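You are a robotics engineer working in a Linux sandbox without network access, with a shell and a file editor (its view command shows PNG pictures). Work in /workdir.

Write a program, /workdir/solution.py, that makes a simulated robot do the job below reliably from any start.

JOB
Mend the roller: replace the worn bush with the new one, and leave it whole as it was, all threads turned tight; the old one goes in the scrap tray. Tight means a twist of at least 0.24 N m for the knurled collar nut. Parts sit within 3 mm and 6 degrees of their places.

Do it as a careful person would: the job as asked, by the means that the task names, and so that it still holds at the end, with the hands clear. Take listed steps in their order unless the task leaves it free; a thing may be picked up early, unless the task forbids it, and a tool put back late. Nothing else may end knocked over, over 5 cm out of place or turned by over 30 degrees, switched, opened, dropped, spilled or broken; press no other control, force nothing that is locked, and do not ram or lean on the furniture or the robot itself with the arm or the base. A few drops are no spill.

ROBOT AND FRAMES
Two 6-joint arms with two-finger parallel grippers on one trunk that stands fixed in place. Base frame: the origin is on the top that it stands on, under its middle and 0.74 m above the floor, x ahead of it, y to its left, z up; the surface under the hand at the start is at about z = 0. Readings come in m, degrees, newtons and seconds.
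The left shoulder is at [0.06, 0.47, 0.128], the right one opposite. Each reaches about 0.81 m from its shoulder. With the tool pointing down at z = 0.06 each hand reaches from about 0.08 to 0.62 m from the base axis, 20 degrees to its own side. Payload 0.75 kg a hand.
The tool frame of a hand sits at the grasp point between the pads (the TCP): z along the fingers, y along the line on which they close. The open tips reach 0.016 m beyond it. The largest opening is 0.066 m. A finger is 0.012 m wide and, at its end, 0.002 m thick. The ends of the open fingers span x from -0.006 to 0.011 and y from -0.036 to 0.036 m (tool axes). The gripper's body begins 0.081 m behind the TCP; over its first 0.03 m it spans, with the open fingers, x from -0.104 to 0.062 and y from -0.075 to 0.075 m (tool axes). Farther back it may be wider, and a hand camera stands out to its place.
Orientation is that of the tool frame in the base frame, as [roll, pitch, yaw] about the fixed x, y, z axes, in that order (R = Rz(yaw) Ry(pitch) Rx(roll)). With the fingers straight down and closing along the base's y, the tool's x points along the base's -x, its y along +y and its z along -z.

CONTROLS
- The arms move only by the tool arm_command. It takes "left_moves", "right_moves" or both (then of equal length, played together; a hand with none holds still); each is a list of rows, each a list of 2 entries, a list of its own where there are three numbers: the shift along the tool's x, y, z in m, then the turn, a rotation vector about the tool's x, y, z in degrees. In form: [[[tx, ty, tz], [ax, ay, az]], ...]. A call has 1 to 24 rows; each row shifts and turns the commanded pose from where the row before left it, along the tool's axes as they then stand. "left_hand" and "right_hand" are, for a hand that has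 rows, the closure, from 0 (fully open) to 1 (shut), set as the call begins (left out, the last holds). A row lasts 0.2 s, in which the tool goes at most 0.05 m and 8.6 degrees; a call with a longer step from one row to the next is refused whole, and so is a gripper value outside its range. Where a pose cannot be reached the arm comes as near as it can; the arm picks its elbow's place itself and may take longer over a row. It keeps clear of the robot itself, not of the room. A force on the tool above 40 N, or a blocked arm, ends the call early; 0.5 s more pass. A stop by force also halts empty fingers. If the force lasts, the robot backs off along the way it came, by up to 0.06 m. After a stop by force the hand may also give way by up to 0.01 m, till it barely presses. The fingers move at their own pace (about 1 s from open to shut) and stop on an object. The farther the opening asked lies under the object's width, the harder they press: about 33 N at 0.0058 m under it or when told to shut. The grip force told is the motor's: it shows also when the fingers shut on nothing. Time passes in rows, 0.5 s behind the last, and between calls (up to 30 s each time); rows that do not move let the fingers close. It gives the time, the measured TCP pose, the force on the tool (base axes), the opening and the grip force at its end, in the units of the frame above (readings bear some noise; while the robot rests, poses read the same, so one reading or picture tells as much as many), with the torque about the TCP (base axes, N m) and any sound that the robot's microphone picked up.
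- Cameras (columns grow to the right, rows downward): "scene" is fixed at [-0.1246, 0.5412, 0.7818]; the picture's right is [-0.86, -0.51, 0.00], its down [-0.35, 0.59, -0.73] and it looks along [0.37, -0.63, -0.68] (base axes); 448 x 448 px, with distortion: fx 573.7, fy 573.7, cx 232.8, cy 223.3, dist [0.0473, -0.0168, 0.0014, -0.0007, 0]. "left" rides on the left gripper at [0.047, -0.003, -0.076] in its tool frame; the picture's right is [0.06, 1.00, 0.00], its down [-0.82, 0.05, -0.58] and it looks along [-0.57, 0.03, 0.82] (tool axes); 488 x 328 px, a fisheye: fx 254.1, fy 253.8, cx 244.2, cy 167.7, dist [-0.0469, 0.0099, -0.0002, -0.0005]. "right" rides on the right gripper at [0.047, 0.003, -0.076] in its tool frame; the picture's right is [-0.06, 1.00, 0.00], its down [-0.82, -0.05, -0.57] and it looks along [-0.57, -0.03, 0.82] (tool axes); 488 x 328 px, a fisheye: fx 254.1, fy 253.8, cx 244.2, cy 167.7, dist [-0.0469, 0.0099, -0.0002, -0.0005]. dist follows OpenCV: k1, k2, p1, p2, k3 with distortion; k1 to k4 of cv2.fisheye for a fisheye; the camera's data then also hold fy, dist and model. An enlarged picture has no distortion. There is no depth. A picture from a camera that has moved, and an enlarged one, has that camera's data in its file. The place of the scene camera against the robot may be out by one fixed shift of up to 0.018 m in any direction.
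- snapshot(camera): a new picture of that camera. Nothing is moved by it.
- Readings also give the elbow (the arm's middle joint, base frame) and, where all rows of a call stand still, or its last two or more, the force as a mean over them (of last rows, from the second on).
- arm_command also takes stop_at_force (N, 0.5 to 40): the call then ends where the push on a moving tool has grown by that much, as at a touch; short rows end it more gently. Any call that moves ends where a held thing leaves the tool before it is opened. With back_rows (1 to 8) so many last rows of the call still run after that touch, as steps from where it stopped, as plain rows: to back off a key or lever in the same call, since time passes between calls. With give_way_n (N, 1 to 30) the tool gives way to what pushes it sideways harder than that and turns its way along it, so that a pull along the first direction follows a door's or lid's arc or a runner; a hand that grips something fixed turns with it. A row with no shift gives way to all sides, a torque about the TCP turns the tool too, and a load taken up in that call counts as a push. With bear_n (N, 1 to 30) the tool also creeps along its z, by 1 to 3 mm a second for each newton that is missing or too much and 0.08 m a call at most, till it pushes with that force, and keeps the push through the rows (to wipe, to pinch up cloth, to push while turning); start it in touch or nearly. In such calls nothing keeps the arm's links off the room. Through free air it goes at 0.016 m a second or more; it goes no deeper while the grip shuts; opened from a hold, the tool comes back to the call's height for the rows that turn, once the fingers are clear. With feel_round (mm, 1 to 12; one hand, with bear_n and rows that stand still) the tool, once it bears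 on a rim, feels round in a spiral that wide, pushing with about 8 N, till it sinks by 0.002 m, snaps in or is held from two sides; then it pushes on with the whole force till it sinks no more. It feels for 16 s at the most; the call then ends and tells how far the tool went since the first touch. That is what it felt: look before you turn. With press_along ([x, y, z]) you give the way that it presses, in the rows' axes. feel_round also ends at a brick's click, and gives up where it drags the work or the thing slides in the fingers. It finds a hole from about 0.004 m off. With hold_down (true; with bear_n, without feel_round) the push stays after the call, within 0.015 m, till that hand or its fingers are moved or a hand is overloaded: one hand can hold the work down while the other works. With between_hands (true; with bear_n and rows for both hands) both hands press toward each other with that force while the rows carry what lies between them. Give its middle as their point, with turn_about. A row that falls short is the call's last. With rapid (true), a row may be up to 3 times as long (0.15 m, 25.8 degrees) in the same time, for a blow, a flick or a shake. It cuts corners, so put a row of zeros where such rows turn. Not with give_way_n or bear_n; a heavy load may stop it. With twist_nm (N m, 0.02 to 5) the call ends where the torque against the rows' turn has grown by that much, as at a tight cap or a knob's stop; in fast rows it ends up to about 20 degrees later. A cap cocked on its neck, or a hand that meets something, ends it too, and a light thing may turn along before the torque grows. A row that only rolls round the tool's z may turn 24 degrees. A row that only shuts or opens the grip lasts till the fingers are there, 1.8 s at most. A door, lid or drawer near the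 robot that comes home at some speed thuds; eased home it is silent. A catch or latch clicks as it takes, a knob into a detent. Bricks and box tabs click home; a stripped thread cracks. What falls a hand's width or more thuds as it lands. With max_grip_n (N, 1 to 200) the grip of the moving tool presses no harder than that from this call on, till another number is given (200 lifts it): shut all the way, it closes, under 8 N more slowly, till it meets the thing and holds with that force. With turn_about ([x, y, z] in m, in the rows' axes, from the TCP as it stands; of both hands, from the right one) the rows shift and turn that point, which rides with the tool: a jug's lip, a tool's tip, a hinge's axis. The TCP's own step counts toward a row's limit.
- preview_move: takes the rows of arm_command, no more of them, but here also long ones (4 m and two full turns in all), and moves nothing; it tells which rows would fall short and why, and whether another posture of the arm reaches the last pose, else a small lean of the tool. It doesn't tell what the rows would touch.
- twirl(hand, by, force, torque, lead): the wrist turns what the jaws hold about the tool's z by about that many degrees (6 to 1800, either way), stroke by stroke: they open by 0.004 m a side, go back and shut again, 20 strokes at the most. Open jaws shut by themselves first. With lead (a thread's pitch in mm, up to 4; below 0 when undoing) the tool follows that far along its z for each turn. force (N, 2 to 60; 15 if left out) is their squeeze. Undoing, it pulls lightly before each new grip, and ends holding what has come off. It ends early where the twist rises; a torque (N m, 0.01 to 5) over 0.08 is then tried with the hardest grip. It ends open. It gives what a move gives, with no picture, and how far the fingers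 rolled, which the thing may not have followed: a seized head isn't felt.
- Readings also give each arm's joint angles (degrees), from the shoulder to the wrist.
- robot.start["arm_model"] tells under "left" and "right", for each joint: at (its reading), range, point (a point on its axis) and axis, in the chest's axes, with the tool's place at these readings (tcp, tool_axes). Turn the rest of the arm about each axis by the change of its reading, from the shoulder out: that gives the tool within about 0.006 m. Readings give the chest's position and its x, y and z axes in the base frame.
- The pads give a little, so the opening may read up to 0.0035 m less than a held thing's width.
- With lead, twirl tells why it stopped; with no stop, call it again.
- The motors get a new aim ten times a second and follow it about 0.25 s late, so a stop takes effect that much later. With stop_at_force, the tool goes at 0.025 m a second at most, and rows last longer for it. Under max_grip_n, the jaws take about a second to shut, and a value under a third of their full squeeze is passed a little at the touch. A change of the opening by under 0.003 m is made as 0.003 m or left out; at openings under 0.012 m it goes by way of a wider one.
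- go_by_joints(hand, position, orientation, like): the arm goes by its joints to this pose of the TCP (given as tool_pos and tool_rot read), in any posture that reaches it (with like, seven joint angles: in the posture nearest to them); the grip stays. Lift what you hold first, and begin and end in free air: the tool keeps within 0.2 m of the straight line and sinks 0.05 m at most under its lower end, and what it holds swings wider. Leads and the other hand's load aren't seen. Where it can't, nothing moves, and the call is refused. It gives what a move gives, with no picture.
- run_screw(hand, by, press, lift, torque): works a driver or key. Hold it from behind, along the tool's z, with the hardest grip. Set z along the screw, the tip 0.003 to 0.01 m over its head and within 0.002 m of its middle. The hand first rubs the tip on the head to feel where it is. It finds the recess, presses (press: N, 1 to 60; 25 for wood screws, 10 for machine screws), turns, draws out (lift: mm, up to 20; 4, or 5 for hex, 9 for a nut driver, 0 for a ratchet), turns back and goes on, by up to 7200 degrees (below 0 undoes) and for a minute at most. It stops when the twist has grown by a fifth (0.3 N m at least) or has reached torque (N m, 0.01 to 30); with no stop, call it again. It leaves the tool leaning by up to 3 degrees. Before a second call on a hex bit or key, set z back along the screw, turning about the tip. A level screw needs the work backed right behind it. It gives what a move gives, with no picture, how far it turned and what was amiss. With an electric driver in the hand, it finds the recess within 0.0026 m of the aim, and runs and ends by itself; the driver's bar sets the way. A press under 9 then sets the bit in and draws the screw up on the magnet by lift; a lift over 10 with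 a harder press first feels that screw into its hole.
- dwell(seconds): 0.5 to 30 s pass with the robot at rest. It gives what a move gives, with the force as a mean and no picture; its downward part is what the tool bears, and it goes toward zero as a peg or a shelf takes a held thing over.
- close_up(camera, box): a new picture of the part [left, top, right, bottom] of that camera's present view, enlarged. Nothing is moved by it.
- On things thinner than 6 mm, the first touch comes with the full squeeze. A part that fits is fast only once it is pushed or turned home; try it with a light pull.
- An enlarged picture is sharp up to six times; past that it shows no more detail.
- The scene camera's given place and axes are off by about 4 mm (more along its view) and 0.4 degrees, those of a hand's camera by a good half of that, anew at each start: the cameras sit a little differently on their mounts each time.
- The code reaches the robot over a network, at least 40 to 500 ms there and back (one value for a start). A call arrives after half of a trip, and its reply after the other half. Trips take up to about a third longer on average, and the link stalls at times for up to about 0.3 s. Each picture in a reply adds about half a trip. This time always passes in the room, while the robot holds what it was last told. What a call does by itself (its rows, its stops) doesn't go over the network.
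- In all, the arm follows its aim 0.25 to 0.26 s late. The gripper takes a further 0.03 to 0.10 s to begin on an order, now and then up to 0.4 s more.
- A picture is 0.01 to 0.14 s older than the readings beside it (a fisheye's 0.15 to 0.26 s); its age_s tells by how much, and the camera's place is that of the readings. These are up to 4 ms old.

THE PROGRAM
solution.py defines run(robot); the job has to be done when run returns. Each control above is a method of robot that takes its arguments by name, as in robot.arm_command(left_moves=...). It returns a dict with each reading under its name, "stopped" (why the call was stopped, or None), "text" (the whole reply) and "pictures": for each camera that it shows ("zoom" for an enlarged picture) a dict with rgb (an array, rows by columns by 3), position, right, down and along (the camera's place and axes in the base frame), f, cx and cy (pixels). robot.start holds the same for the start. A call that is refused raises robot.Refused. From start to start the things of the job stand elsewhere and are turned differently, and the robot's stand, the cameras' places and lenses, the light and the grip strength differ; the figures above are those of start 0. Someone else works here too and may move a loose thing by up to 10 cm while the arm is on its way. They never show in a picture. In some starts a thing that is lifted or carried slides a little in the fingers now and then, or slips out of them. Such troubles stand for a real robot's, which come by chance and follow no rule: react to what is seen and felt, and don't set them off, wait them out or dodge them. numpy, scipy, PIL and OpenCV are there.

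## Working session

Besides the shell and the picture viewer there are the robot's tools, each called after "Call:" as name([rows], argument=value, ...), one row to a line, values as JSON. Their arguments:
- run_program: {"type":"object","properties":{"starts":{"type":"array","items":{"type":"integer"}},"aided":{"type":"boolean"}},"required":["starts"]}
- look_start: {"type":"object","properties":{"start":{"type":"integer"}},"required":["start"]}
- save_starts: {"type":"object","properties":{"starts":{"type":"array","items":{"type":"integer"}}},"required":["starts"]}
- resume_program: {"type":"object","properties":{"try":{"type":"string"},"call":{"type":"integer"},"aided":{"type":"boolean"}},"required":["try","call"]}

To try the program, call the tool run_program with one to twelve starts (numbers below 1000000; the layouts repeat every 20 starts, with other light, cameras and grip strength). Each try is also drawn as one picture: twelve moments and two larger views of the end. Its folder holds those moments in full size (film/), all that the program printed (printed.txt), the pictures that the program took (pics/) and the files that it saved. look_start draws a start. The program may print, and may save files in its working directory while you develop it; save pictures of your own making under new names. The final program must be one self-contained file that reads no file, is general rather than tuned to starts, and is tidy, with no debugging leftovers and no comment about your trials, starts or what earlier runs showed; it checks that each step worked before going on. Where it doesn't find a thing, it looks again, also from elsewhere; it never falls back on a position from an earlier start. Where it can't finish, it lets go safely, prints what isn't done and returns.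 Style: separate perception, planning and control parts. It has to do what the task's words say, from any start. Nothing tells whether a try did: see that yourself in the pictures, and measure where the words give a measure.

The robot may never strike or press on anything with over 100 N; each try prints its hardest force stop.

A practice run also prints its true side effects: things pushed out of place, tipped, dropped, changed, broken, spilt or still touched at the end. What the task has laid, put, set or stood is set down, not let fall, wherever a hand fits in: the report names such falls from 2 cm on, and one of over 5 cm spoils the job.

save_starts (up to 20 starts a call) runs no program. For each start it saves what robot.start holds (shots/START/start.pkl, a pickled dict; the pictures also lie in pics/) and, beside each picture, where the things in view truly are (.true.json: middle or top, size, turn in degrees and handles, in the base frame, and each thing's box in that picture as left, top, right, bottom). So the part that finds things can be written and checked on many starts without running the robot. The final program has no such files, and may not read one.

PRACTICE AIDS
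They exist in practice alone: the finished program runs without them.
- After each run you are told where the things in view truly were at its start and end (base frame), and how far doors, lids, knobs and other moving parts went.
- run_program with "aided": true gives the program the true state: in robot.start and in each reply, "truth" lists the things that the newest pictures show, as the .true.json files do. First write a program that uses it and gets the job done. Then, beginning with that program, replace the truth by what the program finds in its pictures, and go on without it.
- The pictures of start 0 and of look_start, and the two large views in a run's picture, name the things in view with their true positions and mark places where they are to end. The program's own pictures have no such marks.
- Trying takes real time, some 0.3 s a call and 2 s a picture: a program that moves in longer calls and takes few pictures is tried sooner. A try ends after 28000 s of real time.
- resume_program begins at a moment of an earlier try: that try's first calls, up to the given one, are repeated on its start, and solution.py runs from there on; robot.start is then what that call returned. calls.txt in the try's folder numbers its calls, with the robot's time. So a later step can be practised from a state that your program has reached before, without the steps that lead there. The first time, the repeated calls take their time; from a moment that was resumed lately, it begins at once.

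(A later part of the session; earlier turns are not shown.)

```bash
cd /workdir; sed -n 1,330p src/f_job.py
```

```text
# ---------------------------------------------------------------------------------------------
# Handling: seeing, planning and moving put together
# ---------------------------------------------------------------------------------------------

class Handler:
    """Looks about the bench, and takes loose parts up and sets them down."""

    def __init__(self, robot):
        self.robot = robot
        self.left, self.right = self.arms = [Arm(robot, side) for side in ("left", "right")]
        self.bench = self.scene_camera = self.sought = None
        self.lost, self.examined = {}, []

    # Looking

    def picture(self, camera):
        return View(self.robot.snapshot(camera=camera)["pictures"][camera])

    def look(self, arm):
        """A picture from the hand; the roller in it sharpens the arm's calibration, and a held part is measured."""
        view, calibration = self.picture(arm.side), arm.calibration
        q = arm.chain.joints(view.given @ inv(arm.given_mount), arm.q)
        first = calibration.sighted_at is None
        if first:
            calibration.mount = fit_mount(view, arm.given_mount, arm.opening)[0]
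        view.camera = calibration.eye()
        view.hide_fingers(view.camera, arm.opening)
        clear = view.clear.copy()
        if arm.part is not None:
            held, score = measure_held(view, arm.part, arm.held)
            arm.held = held if score > FAINT and between_pads(arm.part, held) else arm.held
            note("held", arm, score)
            view.hide(apply(arm.held, arm.part.hull(0.002)))
        camera, slopes = calibration.expect(q)
        freedom = np.linalg.cholesky(slopes @ calibration.cover @ slopes.T)
        solids = self.bench.stack_solids()
        fit = fit_edges(view, lambda eye: roller_edges(eye, solids), lambda x: inv(self.bench.roller) @ nudged(camera, freedom @ x),
                        np.ones(6), (12, 8, 5, 3, 2) if calibration.sightings else (30, 20, 14, 8, 5, 3, 2))
        if fit.share > 0.45 and fit.count > 25:
            calibration.learn(q, slopes, nudged(camera, freedom @ fit.x), freedom @ np.linalg.inv(fit.weight) @ freedom.T)
        view.camera, view.clear = calibration.camera(q), clear
        note("look", self, arm, view, camera, fit)
        return view

    def look_at(self, arm, target, yaw, height, aside=0.0):
        self.travel(arm, self.bench.lookout(arm.chain, target, yaw, height, arm.points(), aside))
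        return self.look(arm)

    def overview(self):
        """The fixed camera's picture, with both arms out of its way."""
        for arm in self.arms:
            self.rest(arm)
        view = self.picture("scene")
        view.camera = self.scene_camera
        return view

    def views_round(self, near):
        """Views from more and more places, beginning over the point where something was last known to be."""
        arm = self.arm_for(near, self.left)
        self.wake(arm)
        for yaw in (0, 110, -110):
            yield self.look_at(arm, near, yaw * DEG, 0.17)
        yield self.overview()
        for spot in sorted(grid((-0.15, 0.45), (-0.33, 0.33), 0.15) * [1, 1.1, 0] + [0, 0.03, 0], key=lambda p: distance(p, near)):
            if self.bench.from_leaflet(spot) > 0 and self.bench.from_edge(spot) > 0:
                arm = self.arm_for(spot, self.left if spot[1] > -0.05 else self.right)
                self.wake(arm)
                yield self.look_at(arm, spot, 0.0, 0.2)

    def wake(self, arm):
        """Let an arm that has hardly seen the roller learn where its hand is; gives the views that it took."""
        stands = [(-0.04, 0.3, 45), (0, 0.24, -60), (0, 0.22, 0), (-0.06, 0.19, 90), (0.03, 0.26, 20), (-0.03, 0.24, -30)]
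        views, side = [], np.sign(arm.chain.shoulder[1])
        for ahead, height, yaw in stands:
            if arm.calibration.sightings >= 4:
                return views
            views.append(self.look_at(arm, self.bench.on_pin(0) + [ahead, 0.04 * side, 0], -side * yaw * DEG, height))
        if arm.calibration.sightings < 2:
            raise Trouble(f"the {arm.side} hand's camera does not make out the roller")
        return views

    def sight_roller(self):
        """The roller's pose, and the fixed camera's views of it; the arms swing aside if they hide too much."""
        scenes = [View(self.robot.start["pictures"]["scene"])]
        for arm in self.arms:
            arm.go(pose(facing(0), arm.chain.within_reach(np.array([*arm.pose[:2, 3], max(0.31, arm.pose[2, 3])]))))
        for swing in (0, 45, 90):
            for arm in self.arms:
                arm.go(arm.chain.swung_out(arm.rest_pose, swing * DEG))
            scenes.append(self.picture("scene"))
            (roller, self.scene_camera), share = best_match(locate_roller(scene) for scene in scenes)
            if share > GOOD:
                break
        if share < FAINT:
            raise Trouble("the roller is not in sight")
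        for scene in scenes:
            scene.camera = self.scene_camera
        return roller, scenes

    def survey(self):
        """Find the roller, which way round it stands, and what else is on the table."""
        sighted, scenes = self.sight_roller()
        for roller in (sighted, half_turned(sighted)):
            self.bench = bench = Bench(roller, [arm.chain.shoulder for arm in self.arms])
            self.left.calibration = Calibration(self.left.chain, self.left.given_mount)
            views = self.wake(self.left)
            note("stack", stack_match(views, roller))
            if stack_match(views, roller) > POSSIBLE:
                break
        else:
            raise Trouble("the roller's stack is not in sight")
        views += scenes
        bench.mast = apply(self.left.calibration.base(self.left.calibration.x), np.zeros(3)) * [1, 1, 0]
        leaflet, score = search_leaflet(views, (bench.from_roller(TABLE) > 0.01) & (TABLE[..., 0] > 0.1))
        note("leaflet", leaflet, score)
        if score > 0.3:
            bench.leaflet = leaflet
        if not self.spot_tray(views):
            self.find_tray(bench.on_pin(0) * [1, -1, 0])
        place, score = best_match(search_standing(view, NEW_BUSH, bench) for view in views)
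        note("bush", place, score)
        if score > CLEAR:
            bench.places[NEW_BUSH] = place
        else:
            self.lost[NEW_BUSH] = bench.on_pin(0) - [0, 0.15, 0]

    def spot_tray(self, views):
        """Note where the tray is, if one of the views shows it."""
        bench = self.bench
        free = (bench.from_roller(TABLE) > 0.01) & (bench.from_leaflet(TABLE) > 0.02) & (bench.from_edge(TABLE) > 0)
        tray, score = best_match(search_tray(view, free, bench.tray) for view in views)
        note("tray", tray, score)
        if score > 0.45:
            bench.tray = tray
        return score > 0.45

    def find_tray(self, near):
        if not any(self.spot_tray([view]) for view in self.views_round(near)):
            raise Trouble("the scrap tray is nowhere in sight")

    def spot(self, view, part):
        """Look for a loose part where it should be, and round about; tells whether it is still there."""
        bench = self.bench
        expected = bench.places.pop(part)
        place, score = refine_anyhow(view, part, expected, 0.015)
        note("spot", part, place, score)
        if score < (CLEAR if lean(place) < 0.15 else FAINT):
            place, score = search_standing(view, part, bench)
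            note("search", part, place, score)
            if score < SURE or distance(place[:3, 3], expected[:3, 3]) > 0.2:
                self.lost[part] = part.middle(expected)
                return False
        bench.places[part] = part.turned_up(place, UP)
        return distance(part.middle(place), part.middle(expected)) < 0.012

    def examine(self, part, near):
        """Look closely, from two sides, at what may be a lost part; tells whether it is."""
        arm = self.arm_for(near, self.left)
        self.wake(arm)
        views = [self.look_at(arm, near, arm.chain.bearing(near) + yaw * DEG, near[2] + 0.1, 0.06) for yaw in (100, 0)]
        place, score = fit_fallen(views, part, near, self.bench)
        note("examined", part, place, score)
        if score > POSSIBLE:
            self.bench.places[part] = part.turned_up(place, UP)
        return score > POSSIBLE

    def search(self, part, near):
        """Look for a lost part all over the table, beginning at a point; tells whether it was found."""
        for view in self.views_round(near):
            guesses = [guess for guess in search_fallen(view, part, self.bench) if guess[1] > FAINT]
            for middle, score in sorted(guesses, key=lambda guess: 0.4 * distance(guess[0], near) - guess[1])[:2]:
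                note("guess", part, middle, score)
                if sum(distance(middle, other) < 0.015 for other in self.examined) < 2:
                    self.examined.append(middle)
                    if self.examine(part, middle):
                        return True
        return False

    # Moving about

    def arm_for(self, point, liked):
        """The liked arm if it reaches there, or else the one that reaches best."""
        ease = lambda arm: self.bench.ease(arm.chain, point)
        return liked if ease(liked) > 0 else max(self.arms, key=ease)

    def go_round(self, arm, goal):
        for stop in self.bench.way(arm.chain, arm.pose, goal, arm.points()) if self.bench else [goal]:
            if arm.miss(stop) > 0.003:
                arm.go(stop)

    def rest(self, arm):
        if arm.miss(arm.rest_pose) > 0.1:
            self.go_round(arm, arm.rest_pose)

    def travel(self, arm, goal):
        """Go round whatever is in the way to a pose, with the other hand out of the way."""
        self.rest(self.right if arm is self.left else self.left)
        self.go_round(arm, goal)

    def withdraw(self, arm, rise):
        """Raise the hand straight up, bring it upright and, if it is empty, open it wide."""
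        arm.go(arm.chain.moved(arm.pose, arm.pose[:3, 3] + UP * rise), pace=0.01)
        if lean(arm.pose) > 0.2:
            arm.go(upright(arm.pose))
        if arm.part is None and arm.opening < WIDEST - 0.003:
            arm.grip(WIDEST)

    # Taking and setting down

    def seize(self, arm, part, place):
        """Shut the fingers on a part that is at this pose; tells whether they hold it."""
        arm.grip(0)
        if arm.grips(part, inv(arm.pose) @ place):
            arm.part, arm.held = part, inv(arm.pose) @ place
            arm.held[1, 3] -= part.middle(arm.held)[1]
        return arm.part is not None

    def let_go(self, arm):
        arm.part = None
        arm.grip(min(arm.opening + 0.017, WIDEST))

    def pick_up(self, arm, part):
        """Take a loose part, unless it turns out to be somewhere else."""
        bench = self.bench
        self.wake(arm)
        self.sought = part
        grasp = bench.grasp(arm.chain, part).pose
        self.travel(arm, arm.chain.moved(upright(grasp), grasp[:3, 3] + UP * HOVER))
        if not self.spot(self.look(arm), part):
            return
        place, (grasp, _, opening) = bench.places[part], bench.grasp(arm.chain, part)
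        if arm.miss(upright(raised(grasp, HOVER))) > 0.025:
            self.travel(arm, upright(raised(grasp, HOVER)))
        if lean(grasp) > 0.1:
            arm.go(raised(grasp, HOVER))
        arm.settle(above(grasp, part.extent(place)[1] + 0.008), 0.002, grip=opening)
        arm.go(raised(grasp, 0.002), pace=0.006)
        arm.settle(grasp, 0.001, tries=4)
        if not self.seize(arm, part, place):
            raise Trouble(f"the fingers missed the {part.name}")
        del bench.places[part]
        self.examined.clear()
        self.withdraw(arm, HOVER)

    def stand(self, arm, goal, deepest):
        """Lower the held part till it stands; goal() is the hand's pose for that, given how the part is held."""
        if not arm.touch_down(goal(), deepest):
            self.look(arm)
            if abs(arm.pose[2, 3] - goal()[2, 3]) > 0.004:
                raise Trouble(f"the {arm.part.name} finds nothing to stand on")

    def lower_onto(self, arm, spot, yaw, deepest):
        """Stand the held part on a spot under the hand, let go and see that it stays."""
        part, bench = arm.part, self.bench
        there = lambda: setting(part, arm.held, spot, yaw)
        if lean(there()) > 0.2:
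            arm.go(raised(there(), HOVER))
        arm.settle(raised(there(), 0.025), 0.003)
        self.look(arm)
        self.stand(arm, there, deepest)
        note("touch", arm.pose[2, 3] - there()[2, 3])
        place = arm.pose @ arm.held
        R = max(part.postures(), key=lambda R: abs(R[:, 2] @ place[:3, 2]) if part.reversible else R[:, 2] @ place[:3, 2])
        bench.places[part] = part.resting(bench.on_ground(part.middle(place)), R)
        self.let_go(arm)
        self.withdraw(arm, HOVER)
        self.spot(self.look(arm), part)

    def set_down(self, arm, taker, near, avoid=()):
        """Set the held part down on a bare spot near a point, where the taker can take it up again."""
        part, bench = arm.part, self.bench
        spot, yaw = bench.parking(arm.chain, part, arm.held, taker.chain, near, avoid)
        view = self.look_at(arm, spot, yaw, 0.13, aside=0.09)
        view.hide(apply(arm.pose @ arm.held, part.hull(0.003)))
        note("bare", view, spot, part)
        if not is_bare(view, spot, part.radius + 0.012):
            bench.unusable.append(spot)
            return
        self.travel(arm, above(upright(raised(setting(part, arm.held, spot, yaw), HOVER)), HOVER))
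        self.lower_onto(arm, spot, yaw, 0.012)


# ---------------------------------------------------------------------------------------------
# The job
# ---------------------------------------------------------------------------------------------

ASKED_TWIST, AIMED_TWIST = 0.24, 0.40  # N m beyond the wrist's own friction
MOST_ASKEW = 18 * DEG  # how far from upright a part may be in the fingers to go on the pin
MOST_STEPS, MOST_REPEATS = 90, 4


class Job(Handler):
    """Mends the roller, working out each next step from where the parts are."""

    def __init__(self, robot):
        super().__init__(robot)
        self.home = set()
        self.laid_in_tray = self.needs_new_grip = False
        self.handover = None

    # On the pin

    def pin_heading(self, part):
        at = lambda yaw: holding(part, raised(self.bench.roller, part.seat), yaw)
        return heading(self.bench.best_heading(self.left.chain, at, opening_for(part), ["pin"])[0])

    def see_on_pin(self, view, part, least):
        """Note how the part sits on the pin, or is caught askew on it, if the view shows it there."""
        bench = self.bench
        place, score = find_on_pin(view, part, bench.roller, part.seat - 0.002, PIN_TOP + 0.002)
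        if score < SURE:
            askew, match = recognise(view, part, raised(bench.roller, part.mouths[-1]), 0.01)
            place, score = (askew, match) if match > max(score + 0.03, (GOOD + SURE) / 2) else (place, score)
        note("height", part, place, score)
        if score > least:
            bench.stack[part] = place
        return score > least

    def give_up_for_lost(self, part):
        self.bench.stack.pop(part, None)
        self.lost[part] = self.bench.on_pin(0)
        raise Trouble(f"the {part.name} is not where it should be on the pin")

    def look_on_pin(self, part):
        """The height of a part's foot on the pin."""
        if not self.see_on_pin(self.look(self.left), part, CLEAR):
            self.give_up_for_lost(part)
        return self.bench.stack[part][2, 3]
```

```bash
cd /workdir; sed -n 331,640p src/f_job.py; cat dev/note.py
```

```text
    def reach_round(self, part, yaw):
        """Bring the open fingers round the uppermost part on the pin."""
        arm = self.left
        grasp = holding(part, self.bench.stack[part], yaw)
        clear = above(grasp, PIN_TOP + 0.02)
        self.travel(arm, clear)
        self.look(arm)
        arm.settle(clear, 0.002, grip=opening_for(part))
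        arm.go(raised(grasp, 0.004), pace=0.008)
        arm.settle(grasp, 0.0012, tries=3)

    def grip_on_pin(self, part, yaw):
        self.left.settle(holding(part, self.bench.stack[part], yaw), 0.0009, tries=4)
        if not self.seize(self.left, part, self.bench.stack[part]):
            self.give_up_for_lost(part)

    def lift_off(self, part):
        """Draw the held part up off the pin."""
        arm = self.left
        del self.bench.stack[part]
        self.home.discard(part)
        start = arm.pose
        for extra in (0.0, 0.005, 0.01):
            arm.go(raised(start, PIN_TOP + 0.012 + extra - (start @ arm.held)[2, 3]), pace=0.006, free=False)
            self.look(arm)
            if (arm.pose @ arm.held)[2, 3] > PIN_TOP + 0.005:
                return
        self.bench.stack[part] = arm.pose @ arm.held
        raise Trouble(f"the {part.name} does not come off")

    def take_off(self, part):
        yaw = self.pin_heading(part)
        self.reach_round(part, yaw)
        self.look(self.left)
        self.grip_on_pin(part, yaw)
        self.lift_off(part)

    def comes_up(self):
        """Whether the gripped part follows a light pull."""
        arm = self.left
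        start = arm.pose
        for rise, least in ((0.004, 0.0008), (0.007, 0.003)):
            arm.go(raised(start, rise), pace=0.004, free=False)
            if arm.pose[2, 3] - start[2, 3] < least:
                arm.go(start, free=False)
                return False
        return True

    def unscrew(self):
        arm = self.left
        first, last = self.bench.stroke(arm.chain)
        self.reach_round(NUT, first)
        for _ in range(int(12 * 2 * np.pi / (last - first))):
            height = self.look_on_pin(NUT) + PITCH * (last - first) / (2 * np.pi)
            self.grip_on_pin(NUT, first)
            arm.roll(last - first)
            if height > THREAD_TOP - 0.0005 and self.comes_up():
                return self.lift_off(NUT)
            self.let_go(arm)
            arm.roll(first - last)
        raise Trouble("the nut does not come off")

    def enter(self, at, mouth, depth):
        """Line the held part up over a close fit and lower it that far in; at(height) is the hand's pose for it.

        A part that stops on the rim is felt in; the sleeve has hardly any lead-in, so it is only just set on the rim.
        """
        arm = self.left
        is_in = lambda: arm.pose[2, 3] < at(mouth - depth)[2, 3] + 0.0035
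        for _ in range(5):
            if is_in():
                return
            arm.go(at(mouth + 0.006), pace=0.006, free=False)
            self.look(arm)
            arm.settle(at(mouth + 0.003), 0.0007)
            arm.go(at(mouth - (0.002 if arm.part is SLEEVE else depth)), pace=0.002, free=False)
            if not is_in():
                arm.feel_in()
            note("entered", arm, at(mouth - depth))
        if not is_in():
            raise Trouble(f"the {arm.part.name} does not go on the pin")

    def slide_on(self, part, yaw, rest):
        """Lower the held part down the pin till it stands, which should be with its foot at the height rest."""
        arm = self.left
        at = lambda height: threading(part, arm.held, self.bench.on_pin(height), yaw)
        self.travel(arm, at(PIN_TOP + 0.02))
        self.look(arm)
        if abs(righting(part, arm.held)) > MOST_ASKEW:
            raise Trouble(f"the {part.name} has swung round in the fingers")
        arm.settle(at(PIN_TOP + 0.008), 0.0015)
        for mouth in part.mouths:
            self.enter(at, mouth, min(0.007, mouth - rest))
        self.stand(arm, lambda: at(rest), 0.006)
        note("seat", arm, at(rest))
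        if arm.pose[2, 3] > at(rest)[2, 3] + 0.008:
            raise Trouble(f"the {part.name} sticks on the pin")

    def press_home(self):
        """Push the held cap down till it snaps on."""
        arm = self.left
        start = arm.pose
        for depth in np.arange(1, 3.6, 0.5) * arm.give:
            if "snap" in arm.sounds or arm.force[2] > 30:
                break
            arm.go(raised(start, -depth), pace=0.002, free=False)
        note("cap", arm)
        if "snap" not in arm.sounds and self.comes_up():
            raise Trouble("the cap does not snap on")

    def put_on(self, part):
        """Put the held part on the pin, and see that it sits as it should."""
        arm = self.left
        arm.sounds = ""
        if part is NUT:
            self.slide_on(NUT, self.bench.stroke(arm.chain)[1], THREAD_TOP)
        else:
            self.slide_on(part, self.pin_heading(part), part.seat)
        if part is CAP:
            self.press_home()
        self.bench.stack[part] = felt = part.turned_up(arm.pose @ arm.held, UP)
        self.let_go(arm)
        self.withdraw(arm, 0.15 - arm.pose[2, 3])
        if min(self.look_on_pin(part), felt[2, 3]) < part.seat + 0.003 and part is not NUT:
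            self.home.add(part)

    def tighten(self, friction):
        """Turn the gripped nut on in small steps; gives the greatest twist that it took."""
        arm, most = self.left, 0.0
        for _ in range(20):
            arm.roll(-2.5 * DEG, 1.25 * DEG)
            most = max(most, arm.twist - friction)
            note("twist", arm)
            if most > AIMED_TWIST or abs(arm.chain.roll(arm.pose)) > MOST_ROLL + 5 * DEG:
                break
        return most

    def screw_on(self):
        """Run the nut down its thread, stroke by stroke, and turn it tight."""
        arm = self.left
        last, first = self.bench.stroke(arm.chain)
        stroke, drag, firm, jams = first - last - 15 * DEG, [], 0, 0
        self.reach_round(NUT, first)
        for _ in range(int(14 * 2 * np.pi / stroke)):
            height, start = self.look_on_pin(NUT), arm.q[5]
            self.grip_on_pin(NUT, first)
            arm.go(raised(arm.pose, -0.002), free=False)
            ending = height - PITCH * stroke / (2 * np.pi) < NUT.seat + 0.002
            if not firm and arm.roll(-stroke, (6 if ending else 15) * DEG, twist_nm=0.15):
                drag.append(arm.twist)
                note("twist", arm)
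            elif ending:
                twist = self.tighten(np.median(drag) if len(drag) > 2 else 0.06)
                firm = firm + 1 if twist > ASKED_TWIST + 0.03 else 0
                if twist > AIMED_TWIST or firm > 2:
                    self.home.add(NUT)
            else:
                jams += 1
            self.let_go(arm)
            if NUT in self.home or jams > 2:
                break
            arm.roll((start - arm.q[5]) * arm.chain.roll_sense)
        self.withdraw(arm, 0.15 - arm.pose[2, 3])
        if NUT not in self.home:
            self.unscrew()
        elif self.look_on_pin(NUT) > NUT.seat + 0.004:
            self.home.remove(NUT)
            raise Trouble("the nut is tight above its seat")

    # The tray

    def scrap(self, arm):
        """Set the held bush down in the tray, unless the tray turns out to be somewhere else."""
        bench = self.bench
        middle = lambda: bench.on_ground(bench.tray[:3, 3])
        at = lambda yaw: setting(WORN_BUSH, arm.held, middle(), yaw)
        best_yaw = lambda: heading(bench.best_heading(arm.chain, at, opening_for(WORN_BUSH), [])[0])
        expected = middle()
        if not self.spot_tray([self.look_at(arm, expected, best_yaw(), 0.17, aside=0.07)]):
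            self.find_tray(expected)
        elif distance(middle(), expected) < 0.035:
            yaw = best_yaw()
            self.travel(arm, upright(raised(at(yaw), HOVER)))
            self.lower_onto(arm, middle(), yaw, 0.015)
            self.laid_in_tray = True

    # The order of work

    def deliver(self, arm):
        """Take the held part to where it is wanted next."""
        part, bench = arm.part, self.bench
        if part is WORN_BUSH and self.arm_for(bench.tray[:3, 3], arm) is arm:
            self.scrap(arm)
        elif part is WORN_BUSH or arm is self.right:
            self.set_down(arm, self.right if arm is self.left else self.left, self.handover)
        elif WORN_BUSH in bench.stack:
            self.set_down(arm, arm, bench.on_pin(0) + [-0.1, 0.06, 0], [self.handover])
        elif self.needs_new_grip or abs(righting(part, arm.held)) > MOST_ASKEW:
            self.set_down(arm, arm, arm.pose[:3, 3])
        else:
            self.put_on(part)

    def find(self, part):
        """Look for a part that is not where it was, on the pin and all over the table."""
        bench, near = self.bench, self.lost[part]
        comes_next = part in (AS_FOUND[len(bench.stack) % 5], MENDED[len(bench.stack) % 5])
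        on_pin = comes_next and distance(near, bench.on_pin(0)) < 0.2
        if on_pin and self.see_on_pin(self.look_at(self.left, bench.on_pin(0), 0.0, 0.16), part, GOOD):
            if part not in (NUT, CAP) and bench.stack[part][2, 3] < part.seat + 0.004:
                self.home.add(part)
        elif not self.search(part, near):
            self.examined.clear()
            raise Trouble(f"the {part.name} is nowhere in sight")
        del self.lost[part]

    def advance(self):
        """Do the next step; tells whether there was one."""
        if self.handover is None:
            self.survey()
            self.handover = self.bench.free_spots(WORN_BUSH, [arm.chain for arm in self.arms], self.bench.on_pin(0))[0]
        bench, self.sought = self.bench, None
        holder = next((arm for arm in self.arms if arm.part is not None), None)
        self.needs_new_grip &= holder is not None
        top = next(reversed(bench.stack), None)
        worn = bench.places.get(WORN_BUSH)
        if holder is not None:
            self.deliver(holder)
        elif self.lost:
            self.find(next(iter(self.lost)))
        elif WORN_BUSH in bench.stack:
            self.unscrew() if top is NUT else self.take_off(top)
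        elif not (self.laid_in_tray and bench.in_tray(WORN_BUSH.middle(worn))):
            self.pick_up(self.arm_for(worn[:3, 3], self.arm_for(bench.tray[:3, 3], self.right)), WORN_BUSH)
        elif top is not None and top not in self.home:
            self.screw_on() if top is NUT else self.take_off(top)
        elif top is not CAP:
            part = MENDED[len(bench.stack)]
            self.pick_up(self.arm_for(bench.places[part][:3, 3], self.left), part)
        else:
            return False
        return True

    def recover(self, trouble):
        """Strike a dropped part off the books, and get the hands clear."""
        bench = self.bench
        if isinstance(trouble, Slip):
            note("slip", self, trouble)
            bench.stack.pop(trouble.part, None)
            self.lost[trouble.part] = trouble.near
        elif bench is not None and self.sought in bench.places:
            self.lost[self.sought] = self.sought.middle(bench.places.pop(self.sought))
            self.laid_in_tray |= self.sought is WORN_BUSH and bool(bench.in_tray(self.lost[WORN_BUSH]))
        for arm in self.arms:
            if arm.part is None or arm.part in bench.stack:
                self.let_go(arm)
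            self.withdraw(arm, max(0.16 - arm.pose[2, 3], 0))
            if arm.part is None and not isinstance(trouble, Slip):
                self.rest(arm)
        self.needs_new_grip = self.left.part is not None

    def undone(self):
        """What is left of the job."""
        if self.bench is None:
            return ["everything"]
        worn = self.bench.places.get(WORN_BUSH)
        scrapped = worn is not None and self.bench.in_tray(WORN_BUSH.middle(worn))
        return ["scrapping the worn bush"] * (not scrapped) + [f"fitting the {part.name}" for part in MENDED if part not in self.home]

    def mend(self):
        trouble, troubles = None, Counter()
        for _ in range(MOST_STEPS):
            try:
                if trouble is not None:
                    self.recover(trouble)
                    trouble = None
                if not self.advance():
                    return
            except Trouble as error:
                print(f"Trouble: {error}.")
                note("TROUBLE", error)
                trouble = error
                troubles[str(error)] += 1
                if troubles[str(error)] >= MOST_REPEATS:
                    raise

    def finish(self):
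        """Leave the hands empty and clear of everything."""
        for arm in self.arms:
            for _ in range(5):
                if arm.part is not None and arm.part not in self.bench.stack:
                    self.set_down(arm, arm, arm.pose[:3, 3])
            if arm.part is None or arm.part in self.bench.stack:
                self.let_go(arm)
            if arm.pose[2, 3] < 0.15:
                self.withdraw(arm, 0.16 - arm.pose[2, 3])
            self.rest(arm)


def run(robot):
    job = Job(robot)
    for step in (job.mend, job.finish):
        try:
            step()
        except Trouble as trouble:
            print(f"Stopped: {trouble}.")
    left = job.undone()
    print("Not done: " + ", ".join(left) + "." if left else "The roller is mended and the worn bush is in the scrap tray.")


import pickle,traceback,time as _time
np.set_printoptions(suppress=True,precision=1,linewidth=200)
LOG=[];LINES=[]
def say(*a): LINES.append(' '.join(str(x) for x in a))
def _truth(arm,name):
    t=[x for x in arm.reply.get('truth',[]) if name.split()[-1] in x['name'].split() and (name.split()[-1]!='bush' or x['name']==name) and (name!='thrust collar' or x['name']==name)]
    return [(x['centre'],x['tilt']) for x in t[:1]]
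def note(kind,*a):
    if kind=='look':
        job,arm,view,camera,fit=a;cal=arm.calibration;g=gap(camera@inv(cal.eye()),view.camera@inv(cal.eye()))
        say('  look',len(LOG),arm.side,'t',arm.reply['time'],'fix',g[:3]*1000,round(fit.share,2),fit.count,'at',(inv(job.bench.roller)@arm.pose)[:3,3]*1000,round(wrap(heading(arm.pose))/DEG))
        LOG.append(dict(pic=job.robot.last_picture,camera=view.camera,eye=cal.eye(),tool=view.camera@inv(cal.eye()),opening=arm.opening,roller=job.bench.roller,part=arm.part and arm.part.name,held=arm.held,side=arm.side,truth=job.robot.last_truth,places={p.name:T for p,T in job.bench.places.items()},stack=[p.name for p in job.bench.stack],tray=job.bench.tray,leaflet=job.bench.leaflet,mast=job.bench.mast))
    elif kind=='held': arm=a[0];say('  held',arm.part.name,arm.held[:3,3]*1000,arm.held[:2,2]/DEG,round(a[1],2),arm.opening)
    elif kind in('leaflet','tray','bush'): say(kind,None if a[0] is None else (a[0][:3,3]*1000,round(np.degrees(np.arctan2(a[0][1,0],a[0][0,0])))),round(a[1],2))
    elif kind in('spot','search','height'): say('  '+kind,a[0].name,None if a[1] is None else (a[1][:3,3]*1000,a[1][:3,2]) if a[1][2,2]<.99 else a[1][:3,3]*1000,round(a[2],2))
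    elif kind=='guess': say('  guess',a[0].name,a[1]*1000,round(a[2],2))
    elif kind=='examined':
        T=a[1];say('  examined',a[0].name,a[0].middle(T)*1000,'tilt %.0f dir %.0f'%(np.degrees(np.arccos(np.clip(T[2,2],-1,1))),np.degrees(np.arctan2(T[1,2],T[0,2]))),round(a[2],2),'truth',[(x['centre'],x.get('tilt'),x.get('yaw')) for x in LOG[-1]['truth'] or [] if x['name'].endswith(a[0].name)][:1])
    elif kind in('mouth','entered','seat'): g=gap(a[1],a[0].pose);say('  '+kind,g[:3]*1000,g[3:]/DEG,a[0].force)
    elif kind=='roll': arm=a[0];say('  roll',round((arm.q[5]-a[1])/DEG,1),arm.reply[arm.side+'_torque'],arm.force,round(arm.pose[2,3]*1000,1),arm.reply['stopped'])
    elif kind=='slip':
        job,tr=a;part=tr.part;r2=job.robot.snapshot(camera='scene');r=job.robot.snapshot(camera='left')
        f=lambda r:[(x['centre'],x.get('tilt')) for x in r.get('truth',[]) if x['name'].endswith(part.name)][:1]
        m='SLIP %s near %s truth %s'%(part.name,tr.near*1000,f(r) or f(r2));say(m);print(m)
    elif kind=='push': say('  push depth %.1f lag %.1f moved %.1f F %.1f give %.1f'%(a[0]*1e3,a[1]*1e3,a[2]*1e3,a[3],a[4]*1e3))
    elif kind=='twist': say('  twist',round(a[0].q[5]/DEG,1),a[0].twist,round(a[0].force[2]))
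    elif kind=='bare':
        view,spot,part=a;radius=part.radius+.012;sh=grid((-radius,radius),(-radius,radius),0.003);px=view.project(spot+sh[np.linalg.norm(sh,axis=1)<radius])
        say('  bare',spot*1000,'seen %.2f other %.2f'%(view.shows(px).mean(),np.mean(view.shows(px)*view.sample(px,np.float32(~view.wood)))))
    elif kind=='cap': say('  cap',a[0].force,a[0].sounds)
    elif kind=='touch': say('  touch',round(a[0]*1000,1))
    elif kind=='roller': say('roller',round(a[0],2),round(a[1].share,2),a[1].count)
    else: say(kind,*a)
class Spy:
    def __init__(s,robot): s.r=robot;s.start=robot.start;s.Refused=robot.Refused;s.n=0;s.last_truth=None
    def __getattr__(s,name):
        def call(**kw):
            r=getattr(s.r,name)(**kw);s.n+=1
            if name=='snapshot':
                s.last_picture=r['pictures'][kw['camera']];s.last_truth=r.get('truth')
                if kw['camera']=='scene': SCENES.append(s.last_picture)
            extra=[l for l in r['text'].split('\n') if not l.startswith(('left','right','chest','time','stops so far')) and l.strip()] if name!='snapshot' else []
            if extra: say('  !',s.n,name,extra)
            return r
        return call
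SCENES=[]
def _wrap(name):
    f=getattr(Job,name)
    def g(self,*a,**k):
        say(name,*[getattr(x,'name',getattr(x,'side',x*1000 if isinstance(x,np.ndarray) and x.ndim==1 else '')) for x in a],'call',self.robot.n);return f(self,*a,**k)
    setattr(Job,name,g)
for _n in ('set_down','pick_up','take_off','unscrew','put_on','screw_on','scrap','find','recover'):
    if hasattr(Job,_n): _wrap(_n)
_run=run
def run(robot):
    t=_time.process_time()
    try: _run(Spy(robot))
    except BaseException as e:
        say(traceback.format_exc());print('FAILED',repr(e)[:300])
    t0=[(x['name'],x['centre'][:2],x['yaw']) for x in robot.start.get('truth',[]) if 'centre' in x and x['name'] in('roller leaflet','scrap tray')];say('truth',t0)
    pickle.dump((LOG,SCENES),open('log.pkl','wb'));open('notes.txt','w').write('\n'.join(LINES)+'\n')
    print('cpu',round(_time.process_time()-t),'pics',len(LOG))
```

```bash
cd /workdir; sed -n 1,290p src/c_view.py
```

```text
# ---------------------------------------------------------------------------------------------
# Perception
# ---------------------------------------------------------------------------------------------

POSSIBLE, FAINT, CLEAR, GOOD, SURE = 0.25, 0.34, 0.42, 0.48, 0.6  # how well a part's outlines match the picture


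class View:
    """A picture with its lens and the pose that the robot gives for its camera."""

    def __init__(self, picture):
        self.rgb = np.asarray(picture["rgb"], np.float32)
        self.height, self.width = self.rgb.shape[:2]
        self.focal = np.array([picture["f"], picture.get("fy", picture["f"])])
        self.centre = np.array([picture["cx"], picture["cy"]])
        self.dist = np.asarray(picture.get("dist", np.zeros(5)), float)
        self.fisheye = picture.get("model") == "fisheye"
        self.given = pose(from_axes([picture[k] for k in ("right", "down", "along")]), picture["position"])
        self.camera = self.given
        self.grains = {}
        self.clear = np.zeros((self.height, self.width), np.uint8)
        self.clear[2:-2, 2:-2] = 1
        self.unexplained = np.ones_like(self.clear)
        if self.fisheye:
            v, u = np.indices(self.clear.shape)
            self.clear[np.hypot(u - self.centre[0], v - self.centre[1]) > 0.505 * self.width] = 0

    def project(self, points, camera=None):
        x, y, z = np.moveaxis(apply(inv(self.camera if camera is None else camera), points), -1, 0)
        k = self.dist
        if self.fisheye:
            r = np.maximum(np.hypot(x, y), 1e-9)
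            t = np.minimum(np.arctan2(r, z), 1.7)
            g = t * (1 + t**2 * (k[0] + t**2 * (k[1] + t**2 * (k[2] + t**2 * k[3])))) / r
            a, b = x * g, y * g
        else:
            a, b = x / np.maximum(z, 1e-3), y / np.maximum(z, 1e-3)
            r2 = np.minimum(a * a + b * b, 1.5)
            g = 1 + r2 * (k[0] + r2 * (k[1] + r2 * k[4]))
            a, b = (a * g + 2 * k[2] * a * b + k[3] * (r2 + 2 * a * a),
                    b * g + k[2] * (r2 + 2 * b * b) + 2 * k[3] * a * b)
        return np.stack([a, b], -1) * self.focal + self.centre

    def shows(self, pixels):
        u, v = np.moveaxis(np.round(np.clip(pixels, 0, [self.width - 1, self.height - 1])).astype(int), -1, 0)
        return self.clear[v, u] > 0

    def sample(self, pixels, layer=None):
        flat = np.clip(pixels, -9, 9999).reshape(-1, 2).astype(np.float32)
        pad = -len(flat) % 512
        grid = np.vstack([flat, np.zeros((pad, 2), np.float32)]).reshape(-1, 512, 2)
        image = self.rgb if layer is None else layer
        out = cv2.remap(image, grid, None, cv2.INTER_LINEAR, borderMode=cv2.BORDER_REPLICATE)
        return out.reshape((-1,) + image.shape[2:])[:len(flat)].reshape(pixels.shape[:-1] + image.shape[2:])

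    def outline(self, corners, camera=None):
        """The picture's polygon round a convex body."""
        t = np.linspace(0, 1, 7)[:, None, None, None]
        dense = (corners[:, None] * t + corners[None] * (1 - t)).reshape(-1, 3)
        return cv2.convexHull(np.round(self.project(dense, camera)).astype(np.int32))

    @cached_property
    def tints(self):
        """Colour ratios against those of the wooden top, which takes out the light and the colour cast."""
        ratios = colour_ratios(cv2.GaussianBlur(self.rgb, (0, 0), 0.8))
        red, yellow, light = np.moveaxis(ratios, -1, 0)
        pale = (self.clear > 0) & (red > -0.15) & (red < 0.48) & (yellow > 0.05) & (yellow < 0.8) & (light > 4.4)
        if pale.sum() < 300:
            return ratios - np.float32([0.18, 0.36, 5.2])
        counts, bins = np.histogram((red + yellow)[pale], np.arange(-0.1, 1.31, 0.05))
        warmest_common = bins[:-1][counts > 0.2 * counts.max()][-1]
        return ratios - np.median(ratios[pale & (np.abs(red + yellow - warmest_common + 0.08) < 0.22)], 0)

    @cached_property
    def wood(self):
        """Which pixels show the wooden top, also where the light bleaches it."""
        red, yellow, light = np.moveaxis(self.tints, -1, 0)
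        sheen = (light > 0) & (red > -0.2) & (red < 0.1) & (yellow > -0.22) & (yellow < 0.15)
        return is_wood(self.tints) | sheen | (self.rgb[..., 0] > 242) & (self.rgb[..., 2] > 160)

    def grain(self, blur):
        """The direction of the edges at each pixel, as a vector of doubled angle that is 1 long at a clear edge."""
        if blur not in self.grains:
            logs = cv2.GaussianBlur(np.log(self.rgb + 25), (0, 0), 0.7)
            du, dv = (cv2.Sobel(logs, -1, *order, scale=1 / 8) for order in ((1, 0), (0, 1)))
            doubled = np.stack([np.sum(du * du - dv * dv, -1), np.sum(2 * du * dv, -1)], -1)
            doubled /= np.sum(du * du + dv * dv, -1)[..., None] + 0.025**2
            self.grains[blur] = cv2.GaussianBlur(doubled * self.unexplained[..., None], (0, 0), blur)
        return self.grains[blur]

    def discount(self, solids):
        """Leave the edges of these upright convex bodies, each given by its corners, out of the grain."""
        for corners in solids:
            top = corners[corners[:, 2] > corners[:, 2].mean()]
            cv2.polylines(self.unexplained, [self.outline(corners), self.outline(top)], True, 0, 5)
        self.grains = {}

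    def hide(self, corners, camera=None):
        cv2.fillConvexPoly(self.clear, self.outline(corners, camera), 0)

    def hide_fingers(self, mount, opening):
        for side in (1, -1):
            self.hide((FINGER_HULL + [0, opening / 2, 0]) * [1, side, 1], mount)


# Points on a model's edges: place, direction along the edge, the way out of the body across it,
# and the colour change expected on going out (zeros: any change).
Edges = namedtuple("Edges", "points along outward change")


def join(*sets):
    return Edges(*(np.concatenate(column) for column in zip(*sets)))


def pick(edges, chosen):
    return Edges(*(column[chosen] for column in edges))


def ring(centre, radius, count, change):
    angle = np.arange(count) * 2 * np.pi / count
    out = np.c_[np.cos(angle), np.sin(angle), np.zeros(count)]
    return Edges(centre + radius * out, np.cross(UP, out), out, np.tile(np.asarray(change, float), (count, 1)))


def line(a, b, outward, count, change, span=(0.03, 0.97)):
    a, b = np.asarray(a, float), np.asarray(b, float)
    t = np.linspace(*span, count)[:, None]
    return Edges(a + (b - a) * t, *(np.tile(np.asarray(v, float), (count, 1)) for v in (unit(b - a), outward, change)))


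def behind(eye, points, cylinders):
    """Which points are hidden from the eye by upright cylinders (x, y, radius, low, high)."""
    d = points - eye
    a = np.maximum(d[:, 0] ** 2 + d[:, 1] ** 2, 1e-12)
    dz = np.where(np.abs(d[:, 2]) < 1e-9, 1e-9, d[:, 2])
    hidden = np.zeros(len(points), bool)
    for x, y, radius, low, high in cylinders:
        off = eye[:2] - (x, y)
        b = d[:, :2] @ off
        square = b * b - a * (off @ off - radius**2)
        root = np.sqrt(np.maximum(square, 0))
        ends = np.sort([(low - eye[2]) / dz, (high - eye[2]) / dz], axis=0)
        first = np.maximum(np.maximum((-b - root) / a, ends[0]), 0)
        hidden |= (square > 0) & (first < np.minimum(np.minimum((-b + root) / a, ends[1]), 0.995))
    return hidden


def edge_normals(view, edges, camera):
    pixels = view.project(edges.points, camera)
    along = view.project(edges.points + 1e-4 * edges.along, camera) - pixels
    normal = unit(np.c_[along[:, 1], -along[:, 0]])
    out = view.project(edges.points + 1e-4 * edges.outward, camera) - pixels
    return pixels, normal * np.where(np.sum(normal * out, 1) < 0, -1, 1)[:, None]


def edge_profiles(view, pixels, normal, change, reach):
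    """How strongly the picture changes, in the expected way, at offsets along each normal."""
    offsets = np.arange(-reach - 1.5, reach + 1.51, 0.5)
    across = pixels[:, None] + offsets[None, :, None] * normal[:, None]
    sideways = normal[:, None, ::-1] * [-1, 1]
    colour = sum(view.sample(across + k * sideways) for k in (-1, 0, 1)) / 3
    slope = (colour[:, 4:] - colour[:, :-4] + colour[:, 3:-1] - colour[:, 1:-3]) / 3
    signed = np.einsum("nmc,nc->nm", slope, change)
    return offsets[2:-2], np.where(change.any(1)[:, None], signed, np.linalg.norm(slope, axis=2))


def seek_edges(view, edges, camera, reach, least=7.0):
    """For each model point, the nearest strong edge across it: which were found, where, and their normals."""
    pixels, normal = edge_normals(view, edges, camera)
    offsets, strength = edge_profiles(view, pixels, normal, edges.change, reach)
    best = np.argmax((strength * np.exp(-0.5 * (offsets / (1.2 * reach)) ** 2))[:, 1:-1], 1) + 1
    before, peak, after = (strength[np.arange(len(best)), best + k] for k in (-1, 0, 1))
    shift = offsets[best] + 0.5 * np.clip(0.5 * (before - after) / np.minimum(before - 2 * peak + after, -1e-6), -1, 1)
    found = (peak >= np.maximum(before, after)) & (peak > least)
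    return found, (pixels + shift[:, None] * normal)[found], normal[found]


Fit = namedtuple("Fit", "x share count weight")


def fit_edges(view, edges_for, camera_at, spread, reaches, x=None, masked=True, least=7.0):
    """Fit the parameters x of camera_at(x), the camera's pose in a model's frame, to the model's edges.

    spread is how far each parameter may be expected to lie from zero. The fit's share tells how many of
    the visible model points lie on an edge of the picture, its weight how well x is pinned down.
    """
    spread = np.asarray(spread, float)
    x = np.zeros(len(spread)) if x is None else x
    for reach in reaches:
        camera = camera_at(x)
        edges = edges_for(camera[:3, 3])
        if masked:
            edges = pick(edges, view.shows(view.project(edges.points, camera)))
        if len(edges.points) < 8:
            return Fit(x, 0.0, 0, np.diag(spread**-2.0))
        found, pixels, normal = seek_edges(view, edges, camera, reach, least)
        points, scale = edges.points[found], max(0.4, reach / 5)

        def misfit(y):
            return np.r_[np.sum((view.project(points, camera_at(y)) - pixels) * normal, 1), 2 * scale * y / spread]

        x, weight = robust_fit(misfit, x, scale, prior=len(x), rounds=2)
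    good = int(np.sum(np.abs(misfit(x)[:len(points)]) < 0.8))
    return Fit(x, good / len(edges.points), good, weight / (2 * scale) ** 2)


def fit_mount(view, given, opening):
    """The hand camera's true pose in its tool frame, from where the fingers show in its picture."""
    tip, heel, back, inner = FINGER_CORNERS + [0, opening / 2, 0]
    sets = []
    for side in (1, -1):
        flip = np.array([1, side, 1])
        sets += [line(tip * flip, back * flip, [1, 0, 1], 16, BRIGHTER, (0.08, 0.8)),
                 line(tip * flip, heel * flip, [0, -side, 0], 8, BRIGHTER, (0.2, 0.8)),
                 line(heel * flip, inner * flip, [0, -side, 0], 16, BRIGHTER, (0.08, 0.95))]
    edges = join(*sets)
    spread = [0.0025] * 3 + [0.2 * DEG] * 3
    fit = fit_edges(view, lambda eye: edges, lambda x: nudged(given, x), spread, (16, 12, 8, 5, 3, 2), masked=False)
    return nudged(given, fit.x), fit.share


def colour_ratios(rgb):
    """log(R/G), log(G/B) and log brightness."""
    logs = np.log(np.asarray(rgb, np.float32) + 6)
    return np.stack([logs[..., 0] - logs[..., 1], logs[..., 1] - logs[..., 2], logs[..., :2].mean(-1)], -1)


def is_orange(tint):
    red, yellow, light = np.moveaxis(tint, -1, 0)
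    return (red > 0.3) & (red < 1.15) & (yellow + 0.42 > 0.35 * (red + 0.2)) & (yellow < 0.2 + 0.75 * red) & (light > -1.2)


def roller_solids(stack):
    solids = [(0, DISC_Y, DISC_RADIUS - 0.001, 0, DISC_RIM - 0.001), (0, DIE_Y, DIE_RADIUS - 0.001, 0, DIE_RIM - 0.001)]
    return solids + [(0, 0, radius, 0, top) for radius, top in stack]


def roller_edges(eye, stack):
    """The roller's outlines that can be seen from the eye, in the roller's frame."""
    corners = [(PLATE_HALF, PLATE_Y[0]), (PLATE_HALF, PLATE_Y[1]), (-PLATE_HALF, PLATE_Y[1]), (-PLATE_HALF, PLATE_Y[0])]
    sets = []
    for a, b, out in zip(corners, corners[1:] + corners[:1], ([1, 0, 0], [0, 1, 0], [-1, 0, 0], [0, -1, 0])):
        z = PLATE_RIM if np.dot(out[:2], eye[:2] - a) < 0 else PLATE_FOOT
        sets.append(line([*a, z], [*b, z], out, 45, LESS_RED))
    for rim in (ring([0, DISC_Y, DISC_RIM], DISC_RADIUS, 140, WARMER), ring([0, DIE_Y, DIE_RIM], DIE_RADIUS, 70, BRIGHTER)):
        sets.append(pick(rim, np.sum(rim.outward * (eye - rim.points), 1) < 0))
    edges = join(*sets)
    return pick(edges, ~behind(eye, edges.points, roller_solids(stack)))


def is_red(tint):
    red, yellow, _ = np.moveaxis(tint, -1, 0)
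    return (red > 0.45) & (yellow + 0.42 < 0.1 + 0.4 * red)


def is_white(tint):
    red, yellow, light = np.moveaxis(tint, -1, 0)
    return (red < -0.04) & (red > -0.25) & (yellow < -0.12) & (light > -0.55)


def is_wood(tint):
    red, yellow, light = np.moveaxis(tint, -1, 0)
    return (np.abs(red - 0.02) < 0.09) & (np.abs(yellow - 0.02) < 0.13) & (light > -0.7)


CELL = 0.005
TABLE = np.stack(np.meshgrid(np.arange(-0.35, 0.75, CELL), np.arange(-0.6, 0.7, CELL), [0.0], indexing="ij"), -1)[:, :, 0]


def from_above(view, layer, height):
    """A layer of the picture laid out on the table's grid at some height; zero where nothing shows."""
    pixels = view.project(TABLE + np.multiply.outer(height, UP))
    return (view.sample(pixels, layer.astype(np.float32)) * view.shows(pixels)).astype(np.float32)


def match_pattern(plan, pattern, yaws, allowed=True):
    """Where on the table, and how turned, pattern(x, y) matches the plan best, and how well (1 at best)."""
    u, v = np.meshgrid(*[np.arange(-48, 49) * CELL] * 2, indexing="ij")
    best = (None, -np.inf)
    for yaw in yaws:
        weights = pattern(np.cos(yaw) * u + np.sin(yaw) * v, np.cos(yaw) * v - np.sin(yaw) * u)
        weights = (weights / weights[weights > 0].sum()).astype(np.float32)
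        score = np.where(allowed, cv2.filter2D(plan, -1, weights, borderType=cv2.BORDER_CONSTANT), -1)
        at = np.unravel_index(np.argmax(score), score.shape)
        if score[at] > best[1]:
            best = (pose(turn(UP * yaw), TABLE[at]), float(score[at]))
    return best
```

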